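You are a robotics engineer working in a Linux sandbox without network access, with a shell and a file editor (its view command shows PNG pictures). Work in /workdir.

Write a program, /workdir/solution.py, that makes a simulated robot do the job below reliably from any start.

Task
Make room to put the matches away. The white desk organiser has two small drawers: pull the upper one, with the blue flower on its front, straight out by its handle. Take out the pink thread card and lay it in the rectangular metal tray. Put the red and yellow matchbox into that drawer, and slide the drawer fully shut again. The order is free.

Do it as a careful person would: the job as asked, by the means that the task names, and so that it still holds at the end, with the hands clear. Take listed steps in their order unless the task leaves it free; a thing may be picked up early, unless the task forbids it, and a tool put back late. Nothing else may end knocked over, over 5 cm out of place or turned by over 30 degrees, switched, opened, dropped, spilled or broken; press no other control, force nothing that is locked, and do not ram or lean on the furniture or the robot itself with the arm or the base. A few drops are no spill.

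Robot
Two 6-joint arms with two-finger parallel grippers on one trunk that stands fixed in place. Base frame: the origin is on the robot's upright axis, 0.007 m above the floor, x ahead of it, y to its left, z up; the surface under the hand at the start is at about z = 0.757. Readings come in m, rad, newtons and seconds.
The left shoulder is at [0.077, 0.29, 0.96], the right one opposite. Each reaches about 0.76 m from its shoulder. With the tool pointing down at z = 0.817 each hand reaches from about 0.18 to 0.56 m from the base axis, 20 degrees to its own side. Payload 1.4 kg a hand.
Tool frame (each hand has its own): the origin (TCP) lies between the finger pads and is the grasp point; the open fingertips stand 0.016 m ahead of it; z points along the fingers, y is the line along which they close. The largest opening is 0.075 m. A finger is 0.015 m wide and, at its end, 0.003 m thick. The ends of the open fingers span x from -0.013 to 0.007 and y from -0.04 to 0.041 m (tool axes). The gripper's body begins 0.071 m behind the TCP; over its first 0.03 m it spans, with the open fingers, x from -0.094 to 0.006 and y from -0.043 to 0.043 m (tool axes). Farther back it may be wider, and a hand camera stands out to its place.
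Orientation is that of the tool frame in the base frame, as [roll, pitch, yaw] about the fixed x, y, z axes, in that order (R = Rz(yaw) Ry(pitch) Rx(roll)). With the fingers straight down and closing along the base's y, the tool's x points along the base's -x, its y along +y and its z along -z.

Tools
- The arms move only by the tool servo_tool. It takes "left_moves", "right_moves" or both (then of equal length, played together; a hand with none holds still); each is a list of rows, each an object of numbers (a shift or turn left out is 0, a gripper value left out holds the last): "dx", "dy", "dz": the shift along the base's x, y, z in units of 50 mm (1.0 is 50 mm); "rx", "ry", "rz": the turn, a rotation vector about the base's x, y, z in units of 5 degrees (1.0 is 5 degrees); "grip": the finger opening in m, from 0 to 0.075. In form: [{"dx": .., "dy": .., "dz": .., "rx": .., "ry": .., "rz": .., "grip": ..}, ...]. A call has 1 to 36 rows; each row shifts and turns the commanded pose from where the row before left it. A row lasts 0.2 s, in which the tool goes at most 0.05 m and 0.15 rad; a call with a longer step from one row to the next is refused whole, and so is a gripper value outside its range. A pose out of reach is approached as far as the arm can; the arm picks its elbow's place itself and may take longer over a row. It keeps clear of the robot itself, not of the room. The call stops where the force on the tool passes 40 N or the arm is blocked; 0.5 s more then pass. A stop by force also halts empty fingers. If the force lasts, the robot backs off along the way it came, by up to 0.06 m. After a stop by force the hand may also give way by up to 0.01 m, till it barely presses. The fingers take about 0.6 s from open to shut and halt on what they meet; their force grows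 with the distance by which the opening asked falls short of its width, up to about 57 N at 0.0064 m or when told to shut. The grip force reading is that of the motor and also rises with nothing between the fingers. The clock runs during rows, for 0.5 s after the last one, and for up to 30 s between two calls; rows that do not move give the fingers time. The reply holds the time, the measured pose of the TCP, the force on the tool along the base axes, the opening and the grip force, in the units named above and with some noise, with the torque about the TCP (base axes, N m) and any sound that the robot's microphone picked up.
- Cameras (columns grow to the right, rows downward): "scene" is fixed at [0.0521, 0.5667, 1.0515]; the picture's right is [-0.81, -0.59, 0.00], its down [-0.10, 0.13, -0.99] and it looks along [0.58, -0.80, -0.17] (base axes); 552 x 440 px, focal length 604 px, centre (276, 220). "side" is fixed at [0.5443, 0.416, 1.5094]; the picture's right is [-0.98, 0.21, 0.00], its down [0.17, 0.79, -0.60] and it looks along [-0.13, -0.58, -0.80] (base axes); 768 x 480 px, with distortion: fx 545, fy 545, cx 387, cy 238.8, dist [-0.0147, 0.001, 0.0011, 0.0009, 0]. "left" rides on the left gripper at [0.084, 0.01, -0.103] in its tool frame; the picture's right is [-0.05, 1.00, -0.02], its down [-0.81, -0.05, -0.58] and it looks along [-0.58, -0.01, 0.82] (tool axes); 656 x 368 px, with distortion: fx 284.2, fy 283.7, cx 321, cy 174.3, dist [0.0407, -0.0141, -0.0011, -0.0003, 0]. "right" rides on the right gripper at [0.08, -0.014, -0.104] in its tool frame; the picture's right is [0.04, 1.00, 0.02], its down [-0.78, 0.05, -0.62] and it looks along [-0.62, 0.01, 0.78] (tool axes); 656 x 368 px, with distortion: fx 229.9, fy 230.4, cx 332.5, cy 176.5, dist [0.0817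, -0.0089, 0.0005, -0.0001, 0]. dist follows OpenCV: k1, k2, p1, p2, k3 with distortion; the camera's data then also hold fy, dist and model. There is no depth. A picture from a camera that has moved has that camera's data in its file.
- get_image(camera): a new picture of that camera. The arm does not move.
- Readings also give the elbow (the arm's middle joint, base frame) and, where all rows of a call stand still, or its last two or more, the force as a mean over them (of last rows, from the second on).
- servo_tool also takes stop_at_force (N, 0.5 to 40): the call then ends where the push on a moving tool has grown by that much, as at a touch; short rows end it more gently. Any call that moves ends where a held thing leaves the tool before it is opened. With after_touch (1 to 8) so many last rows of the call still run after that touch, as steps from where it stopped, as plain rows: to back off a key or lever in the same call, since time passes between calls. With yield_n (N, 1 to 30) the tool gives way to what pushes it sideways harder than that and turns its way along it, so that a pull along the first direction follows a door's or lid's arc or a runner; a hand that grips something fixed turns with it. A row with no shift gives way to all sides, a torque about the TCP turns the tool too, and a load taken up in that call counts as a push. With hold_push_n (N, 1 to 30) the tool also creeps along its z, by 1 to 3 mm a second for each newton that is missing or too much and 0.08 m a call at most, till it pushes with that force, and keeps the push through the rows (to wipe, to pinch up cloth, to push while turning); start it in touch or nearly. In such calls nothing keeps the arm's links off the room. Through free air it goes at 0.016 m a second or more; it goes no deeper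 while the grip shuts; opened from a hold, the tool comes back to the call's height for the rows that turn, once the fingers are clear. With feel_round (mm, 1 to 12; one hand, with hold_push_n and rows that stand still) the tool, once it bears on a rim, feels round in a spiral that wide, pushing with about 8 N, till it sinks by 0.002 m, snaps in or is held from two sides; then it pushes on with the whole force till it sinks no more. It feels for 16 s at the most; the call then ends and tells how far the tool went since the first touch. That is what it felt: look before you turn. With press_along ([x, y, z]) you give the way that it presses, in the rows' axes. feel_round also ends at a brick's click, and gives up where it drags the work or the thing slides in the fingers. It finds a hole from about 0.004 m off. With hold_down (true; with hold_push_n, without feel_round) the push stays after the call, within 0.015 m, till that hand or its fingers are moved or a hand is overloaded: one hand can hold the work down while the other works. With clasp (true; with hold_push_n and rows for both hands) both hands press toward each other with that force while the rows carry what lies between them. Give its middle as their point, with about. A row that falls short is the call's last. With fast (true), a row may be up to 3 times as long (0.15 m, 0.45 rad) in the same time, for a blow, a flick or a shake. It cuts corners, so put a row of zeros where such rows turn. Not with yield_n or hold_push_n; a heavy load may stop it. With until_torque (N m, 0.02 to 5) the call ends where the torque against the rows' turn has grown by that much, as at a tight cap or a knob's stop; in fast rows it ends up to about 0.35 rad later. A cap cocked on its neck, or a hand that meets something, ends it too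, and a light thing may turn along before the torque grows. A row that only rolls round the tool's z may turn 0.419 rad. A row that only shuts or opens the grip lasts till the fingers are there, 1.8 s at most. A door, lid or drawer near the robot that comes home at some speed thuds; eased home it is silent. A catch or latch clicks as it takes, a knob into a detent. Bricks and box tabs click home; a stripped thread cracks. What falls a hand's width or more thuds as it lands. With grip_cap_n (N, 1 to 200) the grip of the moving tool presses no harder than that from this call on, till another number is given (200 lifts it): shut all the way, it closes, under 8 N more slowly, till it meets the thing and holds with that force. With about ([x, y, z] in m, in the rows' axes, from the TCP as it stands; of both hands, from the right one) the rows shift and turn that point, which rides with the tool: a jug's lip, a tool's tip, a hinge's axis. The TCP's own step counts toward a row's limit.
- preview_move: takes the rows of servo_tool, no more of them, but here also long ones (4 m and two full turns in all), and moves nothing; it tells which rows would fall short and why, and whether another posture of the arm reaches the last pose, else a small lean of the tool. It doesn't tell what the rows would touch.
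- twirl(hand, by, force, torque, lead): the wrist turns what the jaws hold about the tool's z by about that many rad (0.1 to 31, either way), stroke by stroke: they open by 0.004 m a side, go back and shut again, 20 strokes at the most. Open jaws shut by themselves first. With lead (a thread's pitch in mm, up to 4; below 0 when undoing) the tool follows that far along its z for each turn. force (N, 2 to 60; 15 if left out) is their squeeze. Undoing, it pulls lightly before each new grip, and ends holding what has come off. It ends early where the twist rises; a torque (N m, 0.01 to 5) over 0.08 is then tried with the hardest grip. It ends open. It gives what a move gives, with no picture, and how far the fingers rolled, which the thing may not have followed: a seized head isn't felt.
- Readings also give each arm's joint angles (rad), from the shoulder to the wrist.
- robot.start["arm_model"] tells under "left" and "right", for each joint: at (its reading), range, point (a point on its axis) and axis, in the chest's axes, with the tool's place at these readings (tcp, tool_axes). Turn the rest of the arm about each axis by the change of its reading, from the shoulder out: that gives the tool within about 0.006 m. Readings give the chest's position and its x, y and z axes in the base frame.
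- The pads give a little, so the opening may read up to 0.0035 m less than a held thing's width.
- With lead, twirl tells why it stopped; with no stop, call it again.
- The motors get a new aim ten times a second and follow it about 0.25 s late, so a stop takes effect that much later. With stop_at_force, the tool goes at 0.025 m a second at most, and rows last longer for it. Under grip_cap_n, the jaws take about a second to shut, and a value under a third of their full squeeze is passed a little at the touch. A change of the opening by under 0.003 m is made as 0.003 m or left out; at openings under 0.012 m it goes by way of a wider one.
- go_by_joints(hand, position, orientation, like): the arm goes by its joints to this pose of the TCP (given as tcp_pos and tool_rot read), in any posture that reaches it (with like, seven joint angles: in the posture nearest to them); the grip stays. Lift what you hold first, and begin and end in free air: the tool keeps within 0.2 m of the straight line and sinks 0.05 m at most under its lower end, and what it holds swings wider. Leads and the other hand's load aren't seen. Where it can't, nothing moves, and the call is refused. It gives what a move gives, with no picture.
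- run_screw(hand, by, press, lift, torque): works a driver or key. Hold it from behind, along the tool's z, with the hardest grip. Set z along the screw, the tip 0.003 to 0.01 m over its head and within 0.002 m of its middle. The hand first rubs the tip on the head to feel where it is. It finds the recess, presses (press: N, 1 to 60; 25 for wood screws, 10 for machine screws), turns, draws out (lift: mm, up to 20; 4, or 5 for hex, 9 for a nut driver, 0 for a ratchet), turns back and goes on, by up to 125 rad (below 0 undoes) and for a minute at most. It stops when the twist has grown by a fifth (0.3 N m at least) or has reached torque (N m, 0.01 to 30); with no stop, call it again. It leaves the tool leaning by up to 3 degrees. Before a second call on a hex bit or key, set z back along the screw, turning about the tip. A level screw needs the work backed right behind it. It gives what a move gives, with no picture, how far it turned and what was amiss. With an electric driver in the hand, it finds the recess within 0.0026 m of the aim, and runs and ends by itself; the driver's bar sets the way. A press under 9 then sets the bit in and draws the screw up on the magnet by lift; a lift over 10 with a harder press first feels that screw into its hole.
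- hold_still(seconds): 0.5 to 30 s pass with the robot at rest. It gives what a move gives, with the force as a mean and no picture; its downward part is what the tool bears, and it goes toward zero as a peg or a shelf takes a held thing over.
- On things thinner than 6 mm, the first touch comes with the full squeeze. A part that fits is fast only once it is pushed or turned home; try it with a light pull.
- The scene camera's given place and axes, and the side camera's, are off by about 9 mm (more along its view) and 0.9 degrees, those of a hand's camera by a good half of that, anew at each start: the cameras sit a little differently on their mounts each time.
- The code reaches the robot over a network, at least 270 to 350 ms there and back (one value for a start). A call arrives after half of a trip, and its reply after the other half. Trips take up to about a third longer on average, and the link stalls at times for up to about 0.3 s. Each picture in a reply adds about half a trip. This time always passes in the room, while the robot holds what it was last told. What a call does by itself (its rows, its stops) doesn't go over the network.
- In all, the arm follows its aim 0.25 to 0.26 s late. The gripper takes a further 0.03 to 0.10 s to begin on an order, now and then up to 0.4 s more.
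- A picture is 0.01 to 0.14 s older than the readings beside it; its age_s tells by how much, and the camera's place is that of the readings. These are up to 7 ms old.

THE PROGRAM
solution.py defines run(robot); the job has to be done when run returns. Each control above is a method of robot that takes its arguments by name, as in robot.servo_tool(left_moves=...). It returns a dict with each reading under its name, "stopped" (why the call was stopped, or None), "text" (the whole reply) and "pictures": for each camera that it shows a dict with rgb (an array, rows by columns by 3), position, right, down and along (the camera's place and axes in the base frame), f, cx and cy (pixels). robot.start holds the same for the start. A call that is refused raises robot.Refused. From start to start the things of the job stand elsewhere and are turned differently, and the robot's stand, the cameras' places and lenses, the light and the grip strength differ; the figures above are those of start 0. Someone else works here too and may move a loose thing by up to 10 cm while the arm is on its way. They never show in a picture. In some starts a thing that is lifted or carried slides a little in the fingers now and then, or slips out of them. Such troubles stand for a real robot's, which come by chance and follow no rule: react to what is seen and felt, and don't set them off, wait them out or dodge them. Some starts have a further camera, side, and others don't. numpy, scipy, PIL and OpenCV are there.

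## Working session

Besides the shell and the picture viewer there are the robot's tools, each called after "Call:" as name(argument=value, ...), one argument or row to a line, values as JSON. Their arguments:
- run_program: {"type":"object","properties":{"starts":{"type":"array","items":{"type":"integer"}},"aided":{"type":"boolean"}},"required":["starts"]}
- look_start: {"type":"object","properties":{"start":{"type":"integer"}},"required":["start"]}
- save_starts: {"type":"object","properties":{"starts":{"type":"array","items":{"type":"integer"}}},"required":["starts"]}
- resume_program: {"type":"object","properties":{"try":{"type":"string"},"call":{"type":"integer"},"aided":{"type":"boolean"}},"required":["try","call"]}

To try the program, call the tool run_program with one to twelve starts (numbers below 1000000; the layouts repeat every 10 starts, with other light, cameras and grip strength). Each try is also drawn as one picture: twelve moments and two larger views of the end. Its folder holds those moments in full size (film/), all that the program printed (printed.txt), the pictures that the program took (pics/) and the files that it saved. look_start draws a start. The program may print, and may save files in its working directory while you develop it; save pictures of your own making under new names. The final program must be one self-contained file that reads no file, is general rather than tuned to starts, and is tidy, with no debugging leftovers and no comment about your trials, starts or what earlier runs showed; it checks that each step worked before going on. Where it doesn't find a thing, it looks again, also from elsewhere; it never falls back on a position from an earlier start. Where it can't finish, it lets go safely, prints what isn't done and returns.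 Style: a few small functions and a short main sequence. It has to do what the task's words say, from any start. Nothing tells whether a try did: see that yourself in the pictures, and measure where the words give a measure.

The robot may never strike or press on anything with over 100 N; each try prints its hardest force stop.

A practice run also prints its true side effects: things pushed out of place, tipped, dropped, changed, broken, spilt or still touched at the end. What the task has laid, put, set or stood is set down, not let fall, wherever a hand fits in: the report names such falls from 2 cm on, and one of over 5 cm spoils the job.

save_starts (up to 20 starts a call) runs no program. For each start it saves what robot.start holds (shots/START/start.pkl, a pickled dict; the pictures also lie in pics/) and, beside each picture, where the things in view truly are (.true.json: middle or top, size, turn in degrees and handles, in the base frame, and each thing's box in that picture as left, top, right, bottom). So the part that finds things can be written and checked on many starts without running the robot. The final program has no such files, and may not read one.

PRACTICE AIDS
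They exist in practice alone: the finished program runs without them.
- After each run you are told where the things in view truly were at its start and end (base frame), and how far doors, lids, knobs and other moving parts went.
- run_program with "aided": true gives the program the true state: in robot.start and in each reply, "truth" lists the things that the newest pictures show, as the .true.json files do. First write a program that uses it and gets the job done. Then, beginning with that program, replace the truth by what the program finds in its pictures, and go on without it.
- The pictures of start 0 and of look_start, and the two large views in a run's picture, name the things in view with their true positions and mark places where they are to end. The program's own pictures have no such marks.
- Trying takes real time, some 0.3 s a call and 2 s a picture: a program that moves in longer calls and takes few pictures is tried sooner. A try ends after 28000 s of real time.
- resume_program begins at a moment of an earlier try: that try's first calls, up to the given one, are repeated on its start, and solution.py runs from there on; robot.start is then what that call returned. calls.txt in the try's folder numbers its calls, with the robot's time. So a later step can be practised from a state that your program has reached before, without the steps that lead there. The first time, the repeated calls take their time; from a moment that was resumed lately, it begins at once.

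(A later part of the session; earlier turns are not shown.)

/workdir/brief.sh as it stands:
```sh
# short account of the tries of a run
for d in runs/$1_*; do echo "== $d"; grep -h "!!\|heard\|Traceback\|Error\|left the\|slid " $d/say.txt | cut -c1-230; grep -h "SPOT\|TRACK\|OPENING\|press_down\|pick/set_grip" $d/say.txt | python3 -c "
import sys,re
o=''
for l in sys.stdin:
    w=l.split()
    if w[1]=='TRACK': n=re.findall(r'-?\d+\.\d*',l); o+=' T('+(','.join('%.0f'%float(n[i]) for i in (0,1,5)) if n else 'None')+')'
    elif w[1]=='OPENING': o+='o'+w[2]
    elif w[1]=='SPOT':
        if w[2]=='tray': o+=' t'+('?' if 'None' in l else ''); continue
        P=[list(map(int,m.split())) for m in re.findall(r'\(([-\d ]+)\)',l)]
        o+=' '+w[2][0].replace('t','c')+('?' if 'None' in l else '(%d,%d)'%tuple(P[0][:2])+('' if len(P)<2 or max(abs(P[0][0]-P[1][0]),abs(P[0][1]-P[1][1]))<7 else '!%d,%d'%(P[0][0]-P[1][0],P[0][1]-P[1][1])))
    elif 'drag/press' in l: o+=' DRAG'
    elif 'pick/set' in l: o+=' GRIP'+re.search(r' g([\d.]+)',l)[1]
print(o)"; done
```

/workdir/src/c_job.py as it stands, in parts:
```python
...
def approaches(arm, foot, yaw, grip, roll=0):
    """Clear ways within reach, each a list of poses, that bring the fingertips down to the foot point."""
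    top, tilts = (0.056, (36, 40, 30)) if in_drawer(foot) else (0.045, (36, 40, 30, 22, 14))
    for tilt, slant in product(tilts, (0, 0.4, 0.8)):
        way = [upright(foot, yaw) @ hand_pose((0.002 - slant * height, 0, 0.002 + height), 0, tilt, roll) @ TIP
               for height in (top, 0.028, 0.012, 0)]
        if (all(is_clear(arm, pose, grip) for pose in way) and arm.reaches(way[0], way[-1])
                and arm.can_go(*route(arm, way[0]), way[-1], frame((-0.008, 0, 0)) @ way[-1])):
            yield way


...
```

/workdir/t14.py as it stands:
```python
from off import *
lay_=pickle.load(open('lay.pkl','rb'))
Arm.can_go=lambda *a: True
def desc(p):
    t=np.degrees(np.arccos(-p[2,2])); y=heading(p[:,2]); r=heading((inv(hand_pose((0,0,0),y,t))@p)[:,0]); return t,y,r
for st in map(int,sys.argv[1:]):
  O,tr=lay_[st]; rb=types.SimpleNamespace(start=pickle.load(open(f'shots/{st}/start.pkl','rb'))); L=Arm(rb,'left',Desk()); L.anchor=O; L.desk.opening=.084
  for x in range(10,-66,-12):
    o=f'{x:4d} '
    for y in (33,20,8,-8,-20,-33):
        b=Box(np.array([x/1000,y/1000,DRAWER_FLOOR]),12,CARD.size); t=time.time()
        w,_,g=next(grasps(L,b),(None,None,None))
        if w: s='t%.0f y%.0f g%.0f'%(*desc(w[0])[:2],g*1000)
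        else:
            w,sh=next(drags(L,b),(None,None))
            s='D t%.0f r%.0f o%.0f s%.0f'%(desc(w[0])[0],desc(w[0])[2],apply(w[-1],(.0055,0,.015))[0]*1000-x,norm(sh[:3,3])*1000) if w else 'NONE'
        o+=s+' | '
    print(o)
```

Call:
run_program(
  starts=[20,33,35,38,39,16],
  aided=true,
)

```text
start 20: the program ran to its end; ended at 252 s after 131 calls; force stops 0; side effects: none; picture: runs/025_start20/film.png
truly, at the start (base frame, m): upper organiser drawer middle [0.665, 0.098, 0.832], slid to 0.0 (shut 0.0, open 0.085); candle tray top [0.416, -0.21, 0.778], turned 1.0 degrees; matchbox middle [0.499, 0.013, 0.784], turned -62.0 degrees; upper organiser drawer top [0.67, 0.097, 0.823], turned -96.0 degrees; steel spoon middle [0.311, 0.483, 0.779], turned -95.0 degrees; hot plate knob middle [0.306, 0.612, 0.802], turned to 0.0 degrees (shut 0.0, open 240.0); wax-filled foil mould middle [0.389, 0.43, 0.777], turned 87.0 degrees; cooling tray middle [0.416, -0.21, 0.782], turned 1.0 degrees; wax pan middle [0.385, 0.691, 0.868], turned 98.0 degrees; foil mould middle [0.428, 0.444, 0.777], turned 122.0 degrees; hot plate middle [0.392, 0.634, 0.803], turned -94.0 degrees; foil mould middle [0.448, 0.489, 0.777], turned 139.0 degrees; foil mould middle [0.445, 0.396, 0.777], turned -75.0 degrees; foil mould middle [0.359, 0.288, 0.777], turned 34.0 degrees; square felt mat middle [0.4, 0.634, 0.771], its own corners [[0.318, 0.737, 0.771], [0.3, 0.55, 0.771], [0.482, 0.533, 0.771], [0.499, 0.719, 0.771]], 100% lying open; foil mould middle [0.477, 0.459, 0.777], turned -141.0 degrees
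truly, at the end (base frame, m): upper organiser drawer middle [0.58, 0.106, 0.832], slid to 0.0837 (shut 0.0, open 0.085); pink thread card middle [0.413, -0.213, 0.784], turned -168.0 degrees; candle tray top [0.416, -0.21, 0.778], turned 1.0 degrees; matchbox middle [0.402, 0.009, 0.784], turned -40.0 degrees; upper organiser drawer top [0.585, 0.106, 0.823], turned -97.0 degrees; sponge middle [0.285, -0.427, 0.79]; steel spoon middle [0.311, 0.483, 0.779], turned -95.0 degrees; foil mould middle [0.359, 0.288, 0.777], turned 34.0 degrees; wax-filled foil mould middle [0.389, 0.43, 0.777], turned 87.0 degrees; plastic wax scraper middle [0.361, -0.516, 0.781], turned 74.0 degrees; foil mould middle [0.428, 0.444, 0.777], turned 122.0 degrees; foil mould middle [0.445, 0.396, 0.777], turned -75.0 degrees; foil mould middle [0.414, 0.243, 0.777], turned -75.0 degrees; foil mould middle [0.453, 0.311, 0.777], turned -111.0 degrees; hot plate knob middle [0.306, 0.612, 0.802], turned to 0.0 degrees (shut 0.0, open 240.0); foil mould middle [0.48, 0.418, 0.777], turned -93.0 degrees
truly, parts that move: upper organiser drawer slides from 0 (shut) to 85 (open) mm: 0 at the start, 0 to 83.7 on the way, 83.7 at the end; hot plate knob turns from 0 (shut) to 240 (open) degrees: 0 at the start, 0 to 0 on the way, 0 at the end; lower organiser drawer slides from 0 (shut) to 85 (open) mm: 0 at the start, 0 to 0 on the way, 0 at the end
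done

start 33: the program ran to its end; ended at 203 s after 106 calls; force stops 0; side effects: none; picture: runs/025_start33/film.png
truly, at the start (base frame, m): upper organiser drawer middle [0.65, 0.144, 0.832], slid to 0.0 (shut 0.0, open 0.085); candle tray top [0.486, -0.186, 0.777], turned 168.0 degrees; matchbox middle [0.295, -0.037, 0.783], turned -29.0 degrees; steel spoon middle [0.26, 0.484, 0.778], turned -89.0 degrees; hot plate knob middle [0.24, 0.611, 0.801], turned to 0.0 degrees (shut 0.0, open 240.0); wax pan middle [0.309, 0.699, 0.868], turned 105.0 degrees; wax-filled foil mould middle [0.344, 0.441, 0.776], turned 94.0 degrees; foil mould middle [0.381, 0.459, 0.776], turned 129.0 degrees; hot plate middle [0.322, 0.643, 0.803], turned -87.0 degrees; foil mould middle [0.395, 0.506, 0.776], turned 146.0 degrees; foil mould middle [0.404, 0.414, 0.776], turned -68.0 degrees; cooling tray middle [0.486, -0.186, 0.781], turned 168.0 degrees; foil mould middle [0.428, 0.48, 0.776], turned -134.0 degrees; foil mould middle [0.436, 0.44, 0.776], turned -86.0 degrees; square felt mat middle [0.331, 0.645, 0.77], its own corners [[0.236, 0.736, 0.77], [0.241, 0.549, 0.77], [0.424, 0.554, 0.77], [0.419, 0.741, 0.77]], 100% lying open; foil mould middle [0.449, 0.4, 0.776], turned 56.0 degrees
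truly, at the end (base frame, m): upper organiser drawer middle [0.564, 0.137, 0.832], slid to 0.0846 (shut 0.0, open 0.085); pink thread card middle [0.484, -0.189, 0.783], turned -165.0 degrees; candle tray top [0.486, -0.186, 0.777], turned 168.0 degrees; matchbox middle [0.295, -0.037, 0.783], turned -29.0 degrees; upper organiser drawer top [0.57, 0.138, 0.823], turned -86.0 degrees; sponge middle [0.345, -0.422, 0.79]; wax-filled foil mould middle [0.344, 0.441, 0.776], turned 94.0 degrees; steel spoon middle [0.26, 0.484, 0.778], turned -89.0 degrees; foil mould middle [0.358, 0.276, 0.776], turned 45.0 degrees; foil mould middle [0.381, 0.459, 0.776], turned 129.0 degrees; foil mould middle [0.404, 0.414, 0.776], turned -68.0 degrees; foil mould middle [0.425, 0.325, 0.776], turned -94.0 degrees; foil mould middle [0.395, 0.506, 0.776], turned 146.0 degrees; foil mould middle [0.436, 0.44, 0.776], turned -86.0 degrees; foil mould middle [0.449, 0.4, 0.776], turned 56.0 degrees; plastic wax scraper middle [0.431, -0.502, 0.78], turned 81.0 degrees
truly, parts that move: upper organiser drawer slides from 0 (shut) to 85 (open) mm: 0 at the start, 0 to 84.6 on the way, 84.6 at the end; hot plate knob turns from 0 (shut) to 240 (open) degrees: 0 at the start, 0 to 0 on the way, 0 at the end; lower organiser drawer slides from 0 (shut) to 85 (open) mm: 0 at the start, 0 to 0 on the way, 0 at the end
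done

start 35: the program ran to its end; ended at 211 s after 98 calls; force stops 0; side effects: none; picture: runs/025_start35/film.png
truly, at the start (base frame, m): upper organiser drawer middle [0.644, 0.192, 0.814], slid to 0.0 (shut 0.0, open 0.085); candle tray top [0.302, -0.053, 0.759], turned -173.0 degrees; matchbox middle [0.313, 0.181, 0.765], turned -176.0 degrees; cooling tray middle [0.302, -0.053, 0.763], turned -173.0 degrees; foil mould middle [0.379, 0.336, 0.758], turned -53.0 degrees; foil mould middle [0.297, 0.321, 0.758], turned 5.0 degrees; foil mould middle [0.406, 0.383, 0.758], turned -69.0 degrees; foil mould middle [0.467, 0.371, 0.758], turned 111.0 degrees; foil mould middle [0.4, 0.465, 0.758], turned -80.0 degrees; foil mould middle [0.45, 0.457, 0.758], turned 53.0 degrees; foil mould middle [0.481, 0.415, 0.758], turned 17.0 degrees; wax-filled foil mould middle [0.348, 0.503, 0.758], turned 91.0 degrees; foil mould middle [0.386, 0.519, 0.758], turned 126.0 degrees; foil mould middle [0.44, 0.497, 0.758], turned -89.0 degrees; tabbed wick middle [0.53, 0.343, 0.756], turned 152.0 degrees; tabbed wick middle [0.532, 0.381, 0.765], turned -6.0 degrees
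truly, at the end (base frame, m): upper organiser drawer middle [0.559, 0.196, 0.814], slid to 0.0843 (shut 0.0, open 0.085); pink thread card middle [0.314, -0.07, 0.765], turned -145.0 degrees; candle tray top [0.303, -0.053, 0.759], turned -173.0 degrees; matchbox middle [0.313, 0.181, 0.765], turned -176.0 degrees; upper organiser drawer top [0.565, 0.196, 0.805], turned -94.0 degrees; sponge middle [0.303, -0.359, 0.771]; foil mould middle [0.297, 0.321, 0.758], turned 5.0 degrees; foil mould middle [0.379, 0.336, 0.758], turned -53.0 degrees; plastic wax scraper middle [0.384, -0.443, 0.762], turned 78.0 degrees; wax-filled foil mould middle [0.348, 0.503, 0.758], turned 91.0 degrees; foil mould middle [0.406, 0.383, 0.758], turned -69.0 degrees; foil mould middle [0.4, 0.465, 0.758], turned -80.0 degrees; steel spoon middle [0.266, 0.551, 0.76], turned -92.0 degrees; foil mould middle [0.386, 0.519, 0.758], turned 126.0 degrees; crushed foil mould middle [0.418, -0.549, 0.762], turned -67.0 degrees; foil mould middle [0.45, 0.457, 0.758], turned 53.0 degrees
truly, parts that move: upper organiser drawer slides from 0 (shut) to 85 (open) mm: 0 at the start, 0 to 84.3 on the way, 84.3 at the end; lower organiser drawer slides from 0 (shut) to 85 (open) mm: 0 at the start, 0 to 0 on the way, 0 at the end
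done

start 38: the program ran to its end; ended at 225 s after 101 calls; force stops 0; side effects: none; picture: runs/025_start38/film.png
truly, at the start (base frame, m): upper organiser drawer middle [0.6, 0.236, 0.828], slid to 0.0 (shut 0.0, open 0.085); pink thread card middle [0.593, 0.229, 0.827], turned -74.0 degrees; candle tray top [0.323, -0.058, 0.773], turned -150.0 degrees; matchbox middle [0.363, 0.219, 0.779], turned -65.0 degrees; foil mould middle [0.356, 0.332, 0.772], turned -85.0 degrees; cooling tray middle [0.323, -0.058, 0.777], turned -150.0 degrees; foil mould middle [0.329, 0.384, 0.772], turned -136.0 degrees; foil mould middle [0.398, 0.386, 0.772], turned 169.0 degrees; foil mould middle [0.253, 0.382, 0.772], turned 24.0 degrees; foil mould middle [0.31, 0.455, 0.772], turned -60.0 degrees; tabbed wick middle [0.468, 0.385, 0.771], turned 159.0 degrees; foil mould middle [0.41, 0.451, 0.772], turned 24.0 degrees; tabbed wick middle [0.481, 0.384, 0.772], turned -3.0 degrees; tabbed wick middle [0.474, 0.394, 0.771], turned 46.0 degrees; tabbed wick middle [0.465, 0.423, 0.779], turned 1.0 degrees; foil mould middle [0.375, 0.489, 0.772], turned 60.0 degrees
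truly, at the end (base frame, m): upper organiser drawer middle [0.603, 0.232, 0.828], slid to 0.0 (shut 0.0, open 0.085); candle tray top [0.323, -0.058, 0.773], turned -150.0 degrees; matchbox middle [0.363, 0.219, 0.779], turned -65.0 degrees; cooling tray middle [0.323, -0.058, 0.777], turned -150.0 degrees; sponge middle [0.328, -0.339, 0.786]; plastic wax scraper middle [0.419, -0.413, 0.776], turned 85.0 degrees; pink toadstool figurine middle [0.591, -0.063, 0.792], turned -77.0 degrees; pink lip balm pot middle [0.591, 0.025, 0.792], turned -89.0 degrees; crushed foil mould middle [0.466, -0.513, 0.776], turned -60.0 degrees; small ink pad middle [0.59, 0.055, 0.782], turned -89.0 degrees; black toadstool figurine middle [0.645, -0.172, 0.792], turned -5.0 degrees; paper clip box middle [0.59, 0.094, 0.783], turned -89.0 degrees; red toadstool figurine middle [0.662, -0.082, 0.792], turned -106.0 degrees; yellow toadstool figurine middle [0.645, -0.227, 0.792], turned 35.0 degrees; wax pellet tub middle [0.542, -0.381, 0.807], turned -85.0 degrees; clear card case middle [0.648, 0.097, 0.824], turned -82.0 degrees
truly, parts that move: upper organiser drawer slides from 0 (shut) to 85 (open) mm: 0 at the start, 0 to 83.9 on the way, 0 at the end; lower organiser drawer slides from 0 (shut) to 85 (open) mm: 0 at the start, 0 to 0 on the way, 0 at the end
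rd_in_tray
    bring(left, CARD, locate_tray)
    ~~~~~^^^^^^^^^^^^^^^^^^^^^^^^^
  File "solution.py", line 850, in bring
    box = find(arm, thing)
  File "solution.py", line 628, in find
    raise Covered(f"the {thing.name} is not to be seen")
<run_path>.Covered: the thread card is not to be seen

start 39: the program ran to its end; ended at 304 s after 155 calls; force stops 0; side effects: none; picture: runs/025_start39/film.png
truly, at the start (base frame, m): upper organiser drawer middle [0.67, 0.213, 0.831], slid to 0.0 (shut 0.0, open 0.085); pink thread card middle [0.663, 0.206, 0.83], turned -77.0 degrees; candle tray top [0.484, 0.058, 0.776], turned -128.0 degrees; matchbox middle [0.32, 0.188, 0.782], turned 106.0 degrees; foil mould middle [0.343, 0.365, 0.775], turned 102.0 degrees; foil mould middle [0.407, 0.36, 0.775], turned -84.0 degrees; foil mould middle [0.465, 0.319, 0.775], turned -114.0 degrees; foil mould middle [0.399, 0.45, 0.775], turned -26.0 degrees; foil mould middle [0.471, 0.392, 0.775], turned 138.0 degrees; wax-filled foil mould middle [0.355, 0.51, 0.775], turned 93.0 degrees; cooling tray middle [0.484, 0.058, 0.78], turned -128.0 degrees; foil mould middle [0.459, 0.469, 0.775], turned 56.0 degrees; foil mould middle [0.491, 0.429, 0.775], turned 19.0 degrees; foil mould middle [0.392, 0.529, 0.775], turned 129.0 degrees; foil mould middle [0.447, 0.509, 0.775], turned -87.0 degrees; tabbed wick middle [0.544, 0.359, 0.773], turned 155.0 degrees
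truly, at the end (base frame, m): upper organiser drawer middle [0.671, 0.21, 0.831], slid to 0.0 (shut 0.0, open 0.085); pink thread card middle [0.488, 0.052, 0.782], turned -120.0 degrees; candle tray top [0.489, 0.055, 0.776], turned -127.0 degrees; matchbox middle [0.665, 0.21, 0.834], turned 179.0 degrees; foil mould middle [0.343, 0.365, 0.775], turned 102.0 degrees; sponge middle [0.348, -0.352, 0.788]; foil mould middle [0.407, 0.36, 0.775], turned -84.0 degrees; wax-filled foil mould middle [0.355, 0.51, 0.775], turned 93.0 degrees; foil mould middle [0.399, 0.45, 0.775], turned -26.0 degrees; steel spoon middle [0.271, 0.555, 0.777], turned -89.0 degrees; foil mould middle [0.392, 0.529, 0.775], turned 129.0 degrees; plastic wax scraper middle [0.433, -0.433, 0.779], turned 80.0 degrees; foil mould middle [0.471, 0.392, 0.775], turned 138.0 degrees; foil mould middle [0.465, 0.319, 0.775], turned -114.0 degrees; foil mould middle [0.459, 0.469, 0.775], turned 56.0 degrees; foil mould middle [0.447, 0.509, 0.775], turned -87.0 degrees
truly, parts that move: upper organiser drawer slides from 0 (shut) to 85 (open) mm: 0 at the start, 0 to 83.9 on the way, 0 at the end; lower organiser drawer slides from 0 (shut) to 85 (open) mm: 0 at the start, 0 to 0 on the way, 0 at the end
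done

start 16: the program ran to its end; ended at 543 s after 275 calls; force stops 0; side effects: none; picture: runs/025_start16/film.png
truly, at the start (base frame, m): upper organiser drawer middle [0.623, 0.213, 0.814], slid to 0.0 (shut 0.0, open 0.085); pink thread card middle [0.616, 0.206, 0.813], turned -73.0 degrees; candle tray top [0.428, -0.037, 0.76], turned -21.0 degrees; matchbox middle [0.318, 0.17, 0.766], turned 79.0 degrees; upper organiser drawer top [0.629, 0.214, 0.805], turned -85.0 degrees; foil mould middle [0.396, 0.309, 0.759], turned -60.0 degrees; foil mould middle [0.277, 0.359, 0.759], turned 57.0 degrees; foil mould middle [0.349, 0.38, 0.759], turned -166.0 degrees; cooling tray middle [0.428, -0.037, 0.764], turned -21.0 degrees; foil mould middle [0.415, 0.386, 0.759], turned 142.0 degrees; tabbed wick middle [0.491, 0.358, 0.757], turned 159.0 degrees; tabbed wick middle [0.504, 0.357, 0.759], turned -4.0 degrees; foil mould middle [0.347, 0.453, 0.759], turned -64.0 degrees; foil mould middle [0.433, 0.424, 0.759], turned 23.0 degrees; tabbed wick middle [0.497, 0.367, 0.757], turned 45.0 degrees; flower snow globe middle [0.614, 0.208, 0.905], turned -85.0 degrees
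truly, at the end (base frame, m): upper organiser drawer middle [0.627, 0.211, 0.814], slid to 0.0 (shut 0.0, open 0.085); pink thread card middle [0.422, -0.041, 0.766], turned -133.0 degrees; candle tray top [0.427, -0.039, 0.76], turned -22.0 degrees; matchbox middle [0.615, 0.212, 0.817], turned 93.0 degrees; upper organiser drawer top [0.633, 0.212, 0.805], turned -87.0 degrees; foil mould middle [0.277, 0.359, 0.759], turned 57.0 degrees; sponge middle [0.342, -0.365, 0.772]; foil mould middle [0.349, 0.38, 0.759], turned -166.0 degrees; foil mould middle [0.347, 0.453, 0.759], turned -64.0 degrees; foil mould middle [0.328, 0.517, 0.759], turned 133.0 degrees; steel spoon middle [0.205, 0.535, 0.761], turned -85.0 degrees; foil mould middle [0.396, 0.309, 0.759], turned -60.0 degrees; foil mould middle [0.399, 0.462, 0.759], turned 60.0 degrees; foil mould middle [0.415, 0.386, 0.759], turned 142.0 degrees; foil mould middle [0.384, 0.501, 0.759], turned -83.0 degrees; plastic wax scraper middle [0.432, -0.439, 0.763], turned 84.0 degrees
truly, parts that move: upper organiser drawer slides from 0 (shut) to 85 (open) mm: 0 at the start, 0 to 83.4 on the way, 0 at the end; lower organiser drawer slides from 0 (shut) to 85 (open) mm: 0 at the start, 0 to 0 on the way, 0 at the end
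done
```

```bash
cd /workdir && sh brief.sh 025 | grep -v "push/ease.*heard: thud"
```

```text
== runs/025_start16
 t t t m(-258,-17) m(-258,-18) T(-2,0,0)o-1.0 T(-0,-0,-0)o85.0 T(-0,0,-0)o85.0 c(-43,-7) c(-42,-7) GRIP44.3 T(None) T(-0,-0,0)o84.0 T(1,-0,-1)o-0.5 T(0,0,-0)o0.0 c? c(-177,-96) c(-177,-96) c(-143,-42) c(-144,-44) c(-144,-42) c(-143,-41) GRIP44.5 T(None) T(0,-0,-0)o-0.5 T(-1,-0,-0)o83.0 t c? c? c? T(1,0,-0)o84.0 c? c? c? c(-48,-15) c? c? c? T(-1,-1,0)o82.5 T(1,0,-0)o-1.0 t c(-44,-11) c(-44,-10) c(-44,-9) GRIP44.9 t c(-165,-246)!3,-9 T(0,-0,0)o-1.0 T(-0,0,-0)o83.5 T(1,1,-0)o84.5 m(-258,-26) m(-258,-25) GRIP34.9 T(-0,-0,0)o84.0 T(-0,-0,-0)o84.5 m(-46,1) T(-0,-0,0)o84.5 T(4,1,-1)o-1.0
== runs/025_start20
 t t t m(-105,-102) m(-107,-101) m(-106,-101) m(-105,-103) GRIP49.8 m(-203,-117) T(-0,1,0)o-1.0 T(-2,-1,-0)o84.5 t T(0,-0,0)oNone c(-45,-7) c(-43,-8) GRIP44.5 t t c(-198,5) c(-196,5) GRIP29.3 t c(-167,-341) t c(-160,-345)!1,-8
== runs/025_start33
 t? t t t m(-318,-157) m(-317,-158) T(0,1,0)o-1.0 T(-1,-1,-0)o86.0 t T(0,0,-0)o86.5 c(-45,-7) c(-44,-8) GRIP44.7 t t c(-204,-119)!-7,1 c(-202,-119) GRIP29.4 t c(-141,-325)!-7,-4
== runs/025_start35
 t t t m(-282,-33) m(-280,-36) T(-0,0,-0)o-1.0 T(-1,-1,-0)o84.5 t T(0,0,0)o85.0 c(2,30) DRAG T(0,0,-0)o85.5 c(-47,4) c(-46,4) GRIP44.6 t c(-258,-293)!2,-10
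== runs/025_start38
94 L find/look_at t213 tip (-318 18 125) lag (0 0 0) F (2 -3 1) g74.4 0.1 !!  left hand out of reach, approached as far as the arm can: row 8 (row 8: the arm would meet the robot's body; short by 0.017 m and 0.017 rad)
Traceback (most recent call last):
Traceback (most recent call last):
== runs/025_start39
 t t m(-301,-20) m(-301,-24) m(-299,-19) GRIP49.6 T(None) T(0,-1,0)o-2.0 T(-0,-0,-0)o84.5 t T(-0,0,-0)o85.0 c(-44,-7) c(-45,-7) GRIP44.5 t c(-128,-162) T(1,-1,-0)o84.5 T(-1,1,0)o84.5 m(-196,-124)!10,-15 m(-201,-118)!5,-9 DRAG m(-203,-6) m(-200,-5) m(-201,-2) GRIP49.6 T(0,0,-0)o84.5 T(-0,-0,0)o85.0 m(-44,0) T(-0,-0,0)o84.5 T(2,-0,-1)o-1.5
```

```bash
cd /workdir && sed -i 's/(0.056, (36, 40, 30))/(0.056, (36, 40, 44, 30))/' src/c_job.py && sed -i 's/range(10,-66,-12)/(18,15,12,9,6,3,0,-5,-15)/' t14.py && python3 t14.py 8 9 0; grep -v LEFT runs/025_start38/say.txt | awk '$1>=48 && $1<=66' | cut -c1-110
```

```text
  18 NONE | NONE | NONE | NONE | NONE | NONE | 
  15 NONE | NONE | NONE | NONE | NONE | NONE | 
  12 D t40 r90 o-8 s45 | D t40 r90 o-8 s41 | D t40 r90 o-8 s39 | D t40 r90 o-8 s39 | D t40 r-90 o-8 s41 | D t40 r-90 o-8 s45 | 
   9 D t36 r90 o-8 s62 | D t36 r90 o-8 s56 | D t36 r90 o-8 s53 | D t36 r90 o-8 s53 | D t36 r-90 o-8 s56 | D t36 r-90 o-8 s62 | 
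   6 D t40 r90 o-1 s59 | D t40 r90 o-1 s53 | D t40 r90 o-1 s50 | D t40 r90 o-1 s50 | D t40 r-90 o-1 s53 | D t40 r-90 o-1 s59 | 
   3 D t36 r90 o-1 s57 | D t36 r90 o-1 s50 | D t36 r90 o-1 s47 | D t36 r90 o-1 s47 | D t36 r-90 o-1 s50 | D t36 r-90 o-1 s57 | 
   0 D t36 r90 o-1 s54 | D t36 r90 o-1 s47 | D t36 r90 o-1 s44 | D t36 r90 o-1 s44 | D t36 r-90 o-1 s47 | D t36 r-90 o-1 s54 | 
  -5 D t36 r90 o-1 s50 | D t36 r90 o-1 s43 | D t36 r90 o-1 s39 | D t36 r90 o-1 s39 | D t36 r-90 o-1 s43 | D t36 r-90 o-1 s50 | 
 -15 D t36 r90 o-1 s43 | D t36 r90 o-1 s34 | D t36 r90 o-1 s29 | D t36 r90 o-1 s29 | D t36 r-90 o-1 s34 | D t36 r-90 o-1 s43 | 
  18 NONE | NONE | NONE | NONE | NONE | NONE | 
  15 NONE | NONE | NONE | NONE | NONE | NONE | 
  12 D t40 r90 o-8 s45 | D t40 r90 o-8 s41 | D t40 r90 o-8 s39 | D t40 r90 o-8 s39 | D t40 r-90 o-8 s41 | D t40 r-90 o-8 s45 | 
   9 D t36 r90 o-8 s62 | D t36 r90 o-8 s56 | D t36 r90 o-8 s53 | D t36 r90 o-8 s53 | D t36 r-90 o-8 s56 | D t36 r-90 o-8 s62 | 
   6 D t40 r90 o-1 s59 | D t40 r90 o-1 s53 | D t40 r90 o-1 s50 | D t40 r90 o-1 s50 | D t40 r-90 o-1 s53 | D t40 r-90 o-1 s59 | 
   3 D t36 r90 o-1 s57 | D t36 r90 o-1 s50 | D t36 r90 o-1 s47 | D t36 r90 o-1 s47 | D t36 r-90 o-1 s50 | D t36 r-90 o-1 s57 | 
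   0 D t36 r90 o-1 s54 | D t36 r90 o-1 s47 | D t36 r90 o-1 s44 | D t36 r90 o-1 s44 | D t36 r-90 o-1 s47 | D t36 r-90 o-1 s54 | 
  -5 D t36 r90 o-1 s50 | D t36 r90 o-1 s43 | D t36 r90 o-1 s39 | D t36 r90 o-1 s39 | D t36 r-90 o-1 s43 | D t36 r-90 o-1 s50 | 
 -15 D t36 r90 o-1 s43 | D t36 r90 o-1 s34 | D t36 r90 o-1 s29 | D t36 r90 o-1 s29 | D t36 r-90 o-1 s34 | D t36 r-90 o-1 s43 | 
  18 NONE | NONE | NONE | NONE | NONE | NONE | 
  15 NONE | NONE | NONE | NONE | NONE | NONE | 
  12 D t40 r90 o-8 s45 | D t40 r90 o-8 s41 | D t40 r90 o-8 s39 | D t40 r90 o-8 s39 | D t40 r-90 o-8 s41 | D t40 r-90 o-8 s45 | 
   9 D t36 r90 o-8 s62 | D t36 r90 o-8 s56 | D t36 r90 o-8 s53 | D t36 r90 o-8 s53 | D t36 r-90 o-8 s56 | D t36 r-90 o-8 s62 | 
   6 D t40 r90 o-1 s59 | D t40 r90 o-1 s53 | D t40 r90 o-1 s50 | D t40 r90 o-1 s50 | D t40 r-90 o-1 s53 | D t40 r-90 o-1 s59 | 
   3 D t36 r90 o-1 s57 | D t36 r90 o-1 s50 | D t36 r90 o-1 s47 | D t36 r90 o-1 s47 | D t36 r-90 o-1 s50 | D t36 r-90 o-1 s57 | 
   0 D t36 r90 o-1 s54 | D t36 r90 o-1 s47 | D t36 r90 o-1 s44 | D t36 r90 o-1 s44 | D t36 r-90 o-1 s47 | D t36 r-90 o-1 s54 | 
  -5 D t36 r90 o-1 s50 | D t36 r90 o-1 s43 | D t36 r90 o-1 s39 | D t36 r90 o-1 s39 | D t36 r-90 o-1 s43 | D t36 r-90 o-1 s50 | 
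 -15 D t36 r90 o-1 s43 | D t36 r90 o-1 s34 | D t36 r90 o-1 s29 | D t36 r90 o-1 s29 | D t36 r-90 o-1 s34 | D t36 r-90 o-1 s43 | 
48 R open_drawer/slide_drawer t96 tip (-89 -250 171) lag (-3 -1 -4) F (6 3 -2) g0.0 35.3  
49 L slide_drawer/inspect_drawer t99 tip (-108 3 146) lag (2 -3 -1) F (-7 2 -2) g74.8 0.0  
50 TRACK [-2.3 -0.7 -0.5 -0.4  0.4 -1.3]
50 OPENING 85.0 0.0839
51 R slide_drawer/park t105 tip (-355 -671 209) lag (1 -1 3) F (1 -0 -1) g0.0 35.5  
52 L  t110 tip (-55 -7 109) lag (5 1 1) F (-8 2 -0) g0.0 8.7  
53 L ease t112 tip (-46 -7 85) lag (1 1 -4) F (-1 -1 2) g0.0 8.5  
54 L ease t113 tip (-51 -6 66) lag (0 0 -5) F (0 -0 3) g0.0 8.9  
55 L press_down t117 tip (-53 -7 64) lag (-10 2 -11) F (-1 0 2) g0.0 8.7  
56 L  t121 tip (-8 26 56) lag (2 3 -3) F (-4 0 0) g0.0 8.9  
57 L  t123 tip (-1 26 55) lag (7 2 -2) F (-6 2 0) g0.0 9.0  
58 L  t127 tip (-78 -8 148) lag (-2 1 2) F (-0 2 -1) g0.0 8.5  
59 L find/look_at t130 tip (-272 -233 130) lag (-2 -3 -1) F (-3 5 -2) g0.0 9.0  
60 SPOT tray (-240 -290 4) 28 h16 q0.00 true (-239 -278 8) 27 tilt 0
61 L bring/set_grip t133 tip (-272 -235 130) lag (-2 -1 -1) F (-1 2 -0) g74.7 0.1  
62 L find/look_at t137 tip (-84 0 181) lag (2 0 -2) F (-8 0 -3) g74.7 0.1  
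63 TRACK [ 0.7  0.6 -0.1 -0.3  0.2 -0.1]
63 OPENING None 0.0839
63 SPOT thread card (14 25 52) 178 h12 q0.90 true (13 24 58) 0 tilt 0
64 L slide_drawer/inspect_drawer t140 tip (-111 -1 144) lag (5 1 0) F (-6 1 -2) g74.7 0.1  
65 TRACK [ 0.3 -0.7 -0.3 -0.3  0.3  0. ]
65 OPENING 84.5 0.0839
66 R shut_drawer/slide_drawer t147 tip (70 -169 89) lag (-2 -1 -6) F (-9 -6 2) g0.0 35.5  
```

```bash
cd /workdir && ls && wc -l src/*.py && cat src/c_job.py
```

```text
brief.sh
devlib.py
e1.py
e2.py
fit1.pkl
fit1.py
kin.py
lay.pkl
m1.py
m2.py
m3.py
m4.py
m5.py
m6.py
m7.py
m8.py
m9.py
mk.sh
mont.py
off.py
old
pics
res.py
runs
s1.py
s2.py
s3.py
scen.py
shots
solution.py
src
start0
t1.py
t10.py
t11.py
t12.py
t13.py
t14.py
t15.py
t16.py
t17.py
t18.py
t19.py
t2.py
t20.py
t21.py
t22.py
t23.py
t3.py
t4.py
t5.py
t6.py
t7.py
t8.py
t9.py
v
vis.py
x1.py
  440 src/a_core.py
  122 src/b_things.py
  372 src/c_job.py
   75 src/z_dev.py
 1009 total


# ---------------------------------------------------------------- getting about

TIP = frame((-0.0055, 0, -0.015))  # the tool's origin as seen from between the fingertips
LOAD = np.array([(-0.024, y, 0.021) for y in (-0.02, 0, 0.02)])  # the far edge of a held thing (tool frame)
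DRAWER_VIEW = hand_pose((-0.085, 0, 0.195), 0, 29)
LANE = -0.17  # up to this x a hand passes the open drawer at any height
SEARCH_PLACES = [(-0.2, -0.06, 0), (-0.18, -0.25, 0), (-0.04, 0, DRAWER_FLOOR), (-0.1, -0.12, 0), (-0.28, 0.02, 0),
                 (-0.28, -0.16, 0), (-0.12, 0.04, 0), (-0.2, -0.38, 0)]


def is_clear(arm, pose, grip):
    """Whether the hand at this pose has room to shut, and keeps off the organiser and what is round it."""
    front, tray = -1000 * arm.desk.opening, arm.desk.boxes.get(TRAY)
    obstacles = np.array([((0, -65, 86), (120, 65, 118)), ((0, -330, 0), (120, 65, 46)),  # organiser
                          ((-2, -50, 118), (120, 42, 220)), ((-15, 68, 0), (200, 400, 330)),  # snow globe, rack
                          ((front - 12, -60, 46), (front + 2, 60, 85)), ((front, -60, 44), (0, 60, 47)),  # drawer
                          ((front, -60, 46), (120, -58, 85)), ((front, 58, 46), (120, 60, 85))]) / 1000
    sweep = np.linspace(*(FINGERTIPS * [1, grip / WIDE_OPEN, 1]), 16)
    points = apply(pose, np.vstack([*fingers(grip), sweep] + [LOAD] * bool(arm.holding())))
    if tray is not None and np.any((abs(beyond_rim(tray, points)) < 0.006) & (points[:, 2] < tray.size[2])):
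        return False
    return not any(np.all((points > low - 0.002) & (points < high + 0.002), 1).any() for low, high in obstacles)


def route(arm, pose):
    """The way to the pose along the free lane in front of the organiser."""
    return [frame((min(0, LANE - end[0, 3]), 0, 0)) @ end for end in (arm.pose(), pose)] + [pose]


def travel(arm, pose, **options):
    return arm.move(*route(arm, pose), **options)


def park(arm):
    pose = inv(arm.origin) @ hand_pose((0.24, 0.38 if arm.side == "left" else -0.45, 1.0), 0, 0)
    arm.move(raised(arm.pose(), max(0, 0.13 - arm.pose()[2, 3])), pose)


def look_at(arm, place):
    """A picture of the place from as steeply above as the arm reaches."""
    for tilt in (15, 20, 25, 30, 35, 45):
        pose = hand_pose(place, arm.bearing(place), tilt) @ frame((0.015, 0, -0.15))
        if is_clear(arm, pose, WIDE_OPEN) and arm.reaches(pose):
            break
    travel(arm, DRAWER_VIEW if in_drawer(place) else pose)
    view = arm.look()
    if in_drawer(place):
        follow_organiser(view)
    return view


def find(arm, thing):
    """Look for the thing where it last was, then all round; measure it in a picture aimed at it."""
    boxes = arm.desk.boxes
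    for place in ([boxes[thing].foot] if thing in boxes else []) + SEARCH_PLACES:
        for _ in range(3):
            box = spot(look_at(arm, place), thing)
            if box is None:
                break
            if norm(box.foot - place) < 0.04 or (in_drawer(place) and in_drawer(box.foot)):
                boxes[thing] = box
                return box
            place = box.foot
    raise Covered(f"the {thing.name} is not to be seen")


# ---------------------------------------------------------------- finding the organiser

def survey(arm):
    """Look for the organiser from afar and anchor the arm roughly there."""
    for position, yaw in (((0.40, 0.17, 0.18), 0), ((0.40, 0.05, 0.18), -15), ((0.40, 0.30, 0.18), 5),
                          ((0.44, 0.12, 0.16), 0), ((0.33, 0.20, 0.18), 0)):
        arm.move(hand_pose(position, yaw, 35), grip=WIDE_OPEN)
        fit = spot_organiser(arm.look())
        if fit:
            arm.anchor = arm.anchor @ upright(fit[1][:3, 3], heading(fit[1][:, 0]))
            return
    raise Failure("the organiser is not to be seen")


def study(arm, needed, viewpoints):
    """Calibrate the arm on so many good pictures of the organiser, and anchor it there."""
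    views, sightings = [arm.look()], []
    for viewpoint in viewpoints:
        arm.move(hand_pose(*viewpoint), grip=WIDE_OPEN)
        views.append(arm.look())
        fit = spot_organiser(views[-1], expected=np.eye(4))
        if fit:
            good = abs(edge_errors(views[-1], fit[1], fit[2])) < 1
            sightings.append((views[-1], [part[good] for part in fit[2]]))
        if len(sightings) == needed:
            arm.anchor = arm.anchor @ calibrate(arm, sightings, find_fingertips(views), fit[1])
            return
    raise Failure(f"the {arm.side} camera does not show the organiser clearly")


def get_bearings(left, right):
    park(right)
    survey(left)
    study(left, 4, [((-0.11, 0, 0.16), 0, 35), ((-0.11, 0.01, 0.115), -5, 38), ((-0.11, 0, 0.14), 0, 55, 45),
                    ((-0.10, -0.01, 0.115), 5, 70, 90), ((-0.11, -0.03, 0.14), 8, 65, 70),
                    ((-0.10, -0.02, 0.15), 0, 45, 25), ((-0.12, -0.02, 0.14), 0, 38)])
    left.move(hand_pose((-0.12, 0.12, 0.16), 10, 55, 45))
    right.anchor = left.anchor
    study(right, 3, [((-0.13, -0.20, 0.18), 35, 35), ((-0.08, -0.16, 0.16), 30, 42),
                     ((-0.08, -0.16, 0.17), 42, 42, 30), ((-0.10, -0.17, 0.15), 38, 42, 15),
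                     ((-0.11, -0.18, 0.15), 35, 40), ((-0.12, -0.15, 0.17), 25, 38)])
    park(right)


# ---------------------------------------------------------------- the drawer

HOLD = hand_pose((0.068, -0.17, 0.057), 38, 62, 90) @ TIP  # fingers across a partition of the low half
STANDBY = frame((-0.16, -0.08, 0.11)) @ HOLD
HALF_TURNED = hand_pose((-0.14, 0, 0.16), 10, 55, 45)


def inspect_drawer(arm):
    """How far the drawer stands out."""
    for position in ((-0.11, 0, 0.16), (-0.13, -0.04, 0.17), (-0.13, 0.02, 0.14)):
        travel(arm, hand_pose(position, 0, 35), grip=WIDE_OPEN)
        if follow_organiser(arm.look()):
            return arm.desk.opening
    raise Failure("the drawer is not to be seen")


def drawer_inside(arm):
    opening = arm.desk.opening
    return Box(np.array([-opening / 2 - 0.001, 0, DRAWER_FLOOR]), 0, (opening, DRAWER_WIDTH, 0.033))


def front_pose(arm):
    """The fingertips level at the foot of the drawers' front, one above the other."""
    for yaw, tilt in ((20, 80), (28, 80), (28, 74), (28, 68)):
        pose = hand_pose((0, -0.015, 0), yaw, tilt, 90) @ TIP
        if arm.reaches(*(frame((x, 0, HANDLE_HEIGHT)) @ pose for x in (0, -DRAWER_TRAVEL - 0.03))):
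            return pose
    raise Failure("the drawer is out of reach")


def pull(arm, front, opening):
    """Pinch the handle and draw the drawer out to its stop."""
    def at(x):
        return frame((x, 0, HANDLE_HEIGHT)) @ front

    away = at(-DRAWER_TRAVEL - 0.03)
    arm.move(HALF_TURNED, raised(away, 0.02), at(-opening - 0.03), grip=0.024)
    if arm.ease(at(-opening - 0.018), at(-opening - 0.004)):
        arm.set_grip(0, grip_cap_n=35)
        pinched, way = arm.pose(), opening - DRAWER_TRAVEL - 0.001
        if 0.0015 < arm.read("grip_width") < 0.008:
            arm.ease(*(frame((share * way, 0, 0)) @ pinched for share in (0.3, 0.8, 1)), most_lag=0.04)
        arm.set_grip(0.03)
    arm.move(away, raised(away, 0.02), HALF_TURNED, speed=0.1)


def push(arm, front, opening):
    """Ease the drawer home with the shut fingers on its front, under the handle."""
    def at(x):
        return frame((x, 0, FLOWER[2])) @ front

    away = at(-DRAWER_TRAVEL - 0.03)
    arm.move(HALF_TURNED, raised(away, 0.02), at(-opening - 0.03), grip=0)
    if arm.ease(at(-opening - 0.016), at(-0.6 * opening - 0.01), at(-0.01), most_lag=0.04):
        arm.ease(at(0.003), speed=0.008)
    arm.move(away, raised(away, 0.02), HALF_TURNED, speed=0.1)


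def slide_drawer(left, right, slide, is_there):
    """Pull or push the drawer, with the organiser held down, till it is seen to be there."""
    openings = [inspect_drawer(left)]
    while not is_there(openings[-1]):
        if len(openings) > 4 or (len(openings) > 2 and abs(openings[-1] - openings[-2]) < 0.003 < openings[-1]):
            raise Failure(f"the drawer stays {openings[-1]:.3f} m open")
        front = front_pose(left)
        right.move(STANDBY, frame((-0.06, -0.04, 0.06)) @ HOLD, raised(HOLD, 0.025), grip=0)
        if right.ease(raised(HOLD, 0.012), HOLD) and right.press_down(20):
            slide(left, front, openings[-1])
        right.move(HOLD, raised(HOLD, 0.03), speed=0.07)
        right.move(frame((-0.06, -0.04, 0.06)) @ HOLD, STANDBY)
        openings.append(inspect_drawer(left))
    park(right)


def open_drawer(left, right):
    slide_drawer(left, right, pull, lambda opening: opening > DRAWER_TRAVEL - 0.006)


def shut_drawer(left, right):
    slide_drawer(left, right, push, lambda opening: opening < 0.0012)


# ---------------------------------------------------------------- picking and placing

def approaches(arm, foot, yaw, grip, roll=0):
    """Clear ways within reach, each a list of poses, that bring the fingertips down to the foot point."""
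    top, tilts = (0.056, (36, 40, 44, 30)) if in_drawer(foot) else (0.045, (36, 40, 30, 22, 14))
    for tilt, slant in product(tilts, (0, 0.4, 0.8)):
        way = [upright(foot, yaw) @ hand_pose((0.002 - slant * height, 0, 0.002 + height), 0, tilt, roll) @ TIP
               for height in (top, 0.028, 0.012, 0)]
        if (all(is_clear(arm, pose, grip) for pose in way) and arm.reaches(way[0], way[-1])
                and arm.can_go(*route(arm, way[0]), way[-1], frame((-0.008, 0, 0)) @ way[-1])):
            yield way


def grasps(arm, box):
    """Ways to take the box, each with its width and a finger opening; the squarest and roomiest first."""
    bearing = 0 if in_drawer(box.foot) else arm.bearing(box.foot)
    sides = sorted((((box.yaw + 90 * k - bearing + 90) % 180 - 90, box.size[1 - k]) for k in (0, 1)),
                   key=lambda side: abs(side[0]) - 1000 * side[1])
    for skew, (turn, width), spare in product((0, -8, 8, -16, 16), sides, (0.025, 0.016)):
        if abs(turn + skew) < 65 and is_flat(box):
            for way in approaches(arm, box.foot, bearing + turn + skew, width + spare):
                yield way, width, width + spare


def drags(arm, box):
    """Ways to set the shut fingers on the box, each with a shift that brings it into the open or tips it flat."""
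    start = box.foot + (0, 0, min(box.size[2], np.median(box.size)))
    way_out = (drawer_inside(arm) if in_drawer(box.foot) else free_place(arm)).foot - box.foot
    if not is_flat(box):
        across = upright((0, 0, 0), box.yaw)[:3, np.argmin(box.size)]
        way_out = np.copysign(0.054, across @ way_out) * across
        start -= way_out / 3
    for off_middle, share, roll in product((-0.003, -0.01, 0.005), (1, 0.7, 0.4), (0, 90, -90)):
        shift = frame(share * way_out)
        for way in approaches(arm, start + (off_middle, 0, 0), 0, 0, roll):
            if is_clear(arm, shift @ way[-1], 0):
                yield way, shift


def drag(arm, box):
    """Move a thing that can't be grasped as it lies, with the fingertips on its top."""
    way, shift = next(drags(arm, box), (None, None))
    if way is None:
        raise Covered("there is no room for the fingers")
    if travel(arm, way[0], grip=0) and arm.ease(*way[1:]) and arm.press_down(3):
        way = [shift @ pose for pose in way]
        for _ in range(2):
            arm.send(in_steps(arm.left_to_go(way[-1]) * [1, 1, 0, 0, 0, 0], 0.02))
    arm.move(*way[::-1], frame((-0.04, 0, 0.04)) @ way[0], speed=0.06)


def pick(arm, thing, box, wary):
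    """Take the thing, aiming by a last look from close by. If wary, only if that look shows it."""
    way, width, grip = next(grasps(arm, box), (None, None, None))
    if way is None:
        return drag(arm, box)
    travel(arm, way[0], grip=grip)
    seen = spot(arm.look(), thing)
    if seen and norm(seen.foot - box.foot) < (0.012 if wary else 0.025):
        way = [frame(seen.foot - box.foot) @ pose for pose in way]
    elif wary or seen:
        return
    if arm.ease(*way[1:]) and arm.read("wrist_force")[2] < 22:
        arm.load = thing
        arm.set_grip(0, grip_cap_n=10)
        if abs(arm.read("grip_width") - width) > 0.004:
            arm.set_grip(grip)
    arm.move(*way[-2::-1], speed=0.06)


def lay(arm, place):
    """Set the held thing down as near the middle of the place as the arm reaches."""
    grip = arm.read("grip_width") + 0.014
    room = np.maximum(np.divide(place.size[:2], 2) - 0.042, 0)
    offsets = sorted(product(np.linspace(-room[0], room[0], 7), np.linspace(-room[1], room[1], 3), (0,)), key=norm)
    foot, way = next(((foot, way) for foot in apply(upright(place.foot, place.yaw), offsets) for way in
                      approaches(arm, foot, 0 if in_drawer(foot) else arm.bearing(foot), grip)), (None, None))
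    if way is None:
        raise OutOfReach(f"the {arm.side} arm does not reach the place")
    if travel(arm, way[0]):
        arm.desk.boxes[arm.load] = Box(foot, 0, arm.load.size)
        if arm.ease(*way[1:]):
            arm.set_grip(grip)
            arm.load = None
        arm.move(*way[-2::-1], speed=0.06)


def bring(arm, thing, locate_place):
    """Carry the thing over, again if it is missed or slips, till it is set down and seen in its place."""
    place, tried_at = locate_place(arm), np.inf
    for _ in range(10):
        if not arm.holding():
            arm.set_grip(WIDE_OPEN)
            box = find(arm, thing)
            if lies_in(box, place) and arm.load is not thing:
                return
            pick(arm, thing, box, wary=norm(box.foot - tried_at) > 0.005)
            tried_at = box.foot
        if arm.holding():
            place = locate_place(arm)
        if arm.holding():
            lay(arm, place)
    raise Failure(f"the {thing.name} keeps slipping away")


# ---------------------------------------------------------------- the job

def locate_tray(arm):
    return find(arm, TRAY)


def locate_drawer(arm):
    look_at(arm, drawer_inside(arm).foot)
    return drawer_inside(arm)


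def free_place(arm):
    """The spot on the table, well in front of the drawer, that is farthest from the things seen."""
    spots = np.array(list(product((-0.2, -0.23, -0.26), (-0.12, -0.08, -0.04, 0), (0,))))
    room = np.min([beyond_rim(box, spots) for box in arm.desk.boxes.values()], 0)
    return Box(spots[np.minimum(room, 0.06).argmax()], 0, (0.1, 0.1, 0.02))


def clear_the_way(left, right):
    """Move the matchbox if it lies where the open drawer would keep the hand from it."""
    locate_tray(left)
    x, y, _ = find(left, MATCHBOX).foot
    if x > -0.155 and y > -0.13:
        place = free_place(left)
        bring(left, MATCHBOX, lambda arm: place)


def lay_card_in_tray(left, right):
    left.desk.boxes.setdefault(CARD, drawer_inside(left))
    try:
        bring(left, CARD, locate_tray)
    except Covered:
        shut_drawer(left, right)
        bring(left, CARD, locate_tray)
    except OutOfReach:
        withdraw(left)
        bring(right, CARD, locate_tray)
        park(right)


def put_matchbox_in_drawer(left, right):
    open_drawer(left, right)
    try:
        bring(left, MATCHBOX, locate_drawer)
    except Covered:
        shut_drawer(left, right)
        clear_the_way(left, right)
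        open_drawer(left, right)
        bring(left, MATCHBOX, locate_drawer)


def withdraw(arm):
    """Set down what the hand still holds, and take it out of the way."""
    if arm.holding():
        with suppress(OutOfReach):
            lay(arm, free_place(arm))
    park(arm)


def run(robot):
    desk = Desk()
    left, right = Arm(robot, "left", desk), Arm(robot, "right", desk)
    steps = [get_bearings, clear_the_way, open_drawer, lay_card_in_tray, put_matchbox_in_drawer, shut_drawer,
             lay_card_in_tray]
    try:
        while steps:
            steps[0](left, right)
            steps.pop(0)
        print("done")
    except (Failure, robot.Refused) as trouble:
        print(f"Stopped, as {trouble}. Not done:", ", ".join(step.__name__.replace("_", " ") for step in steps))
    withdraw(left)
    withdraw(right)
```

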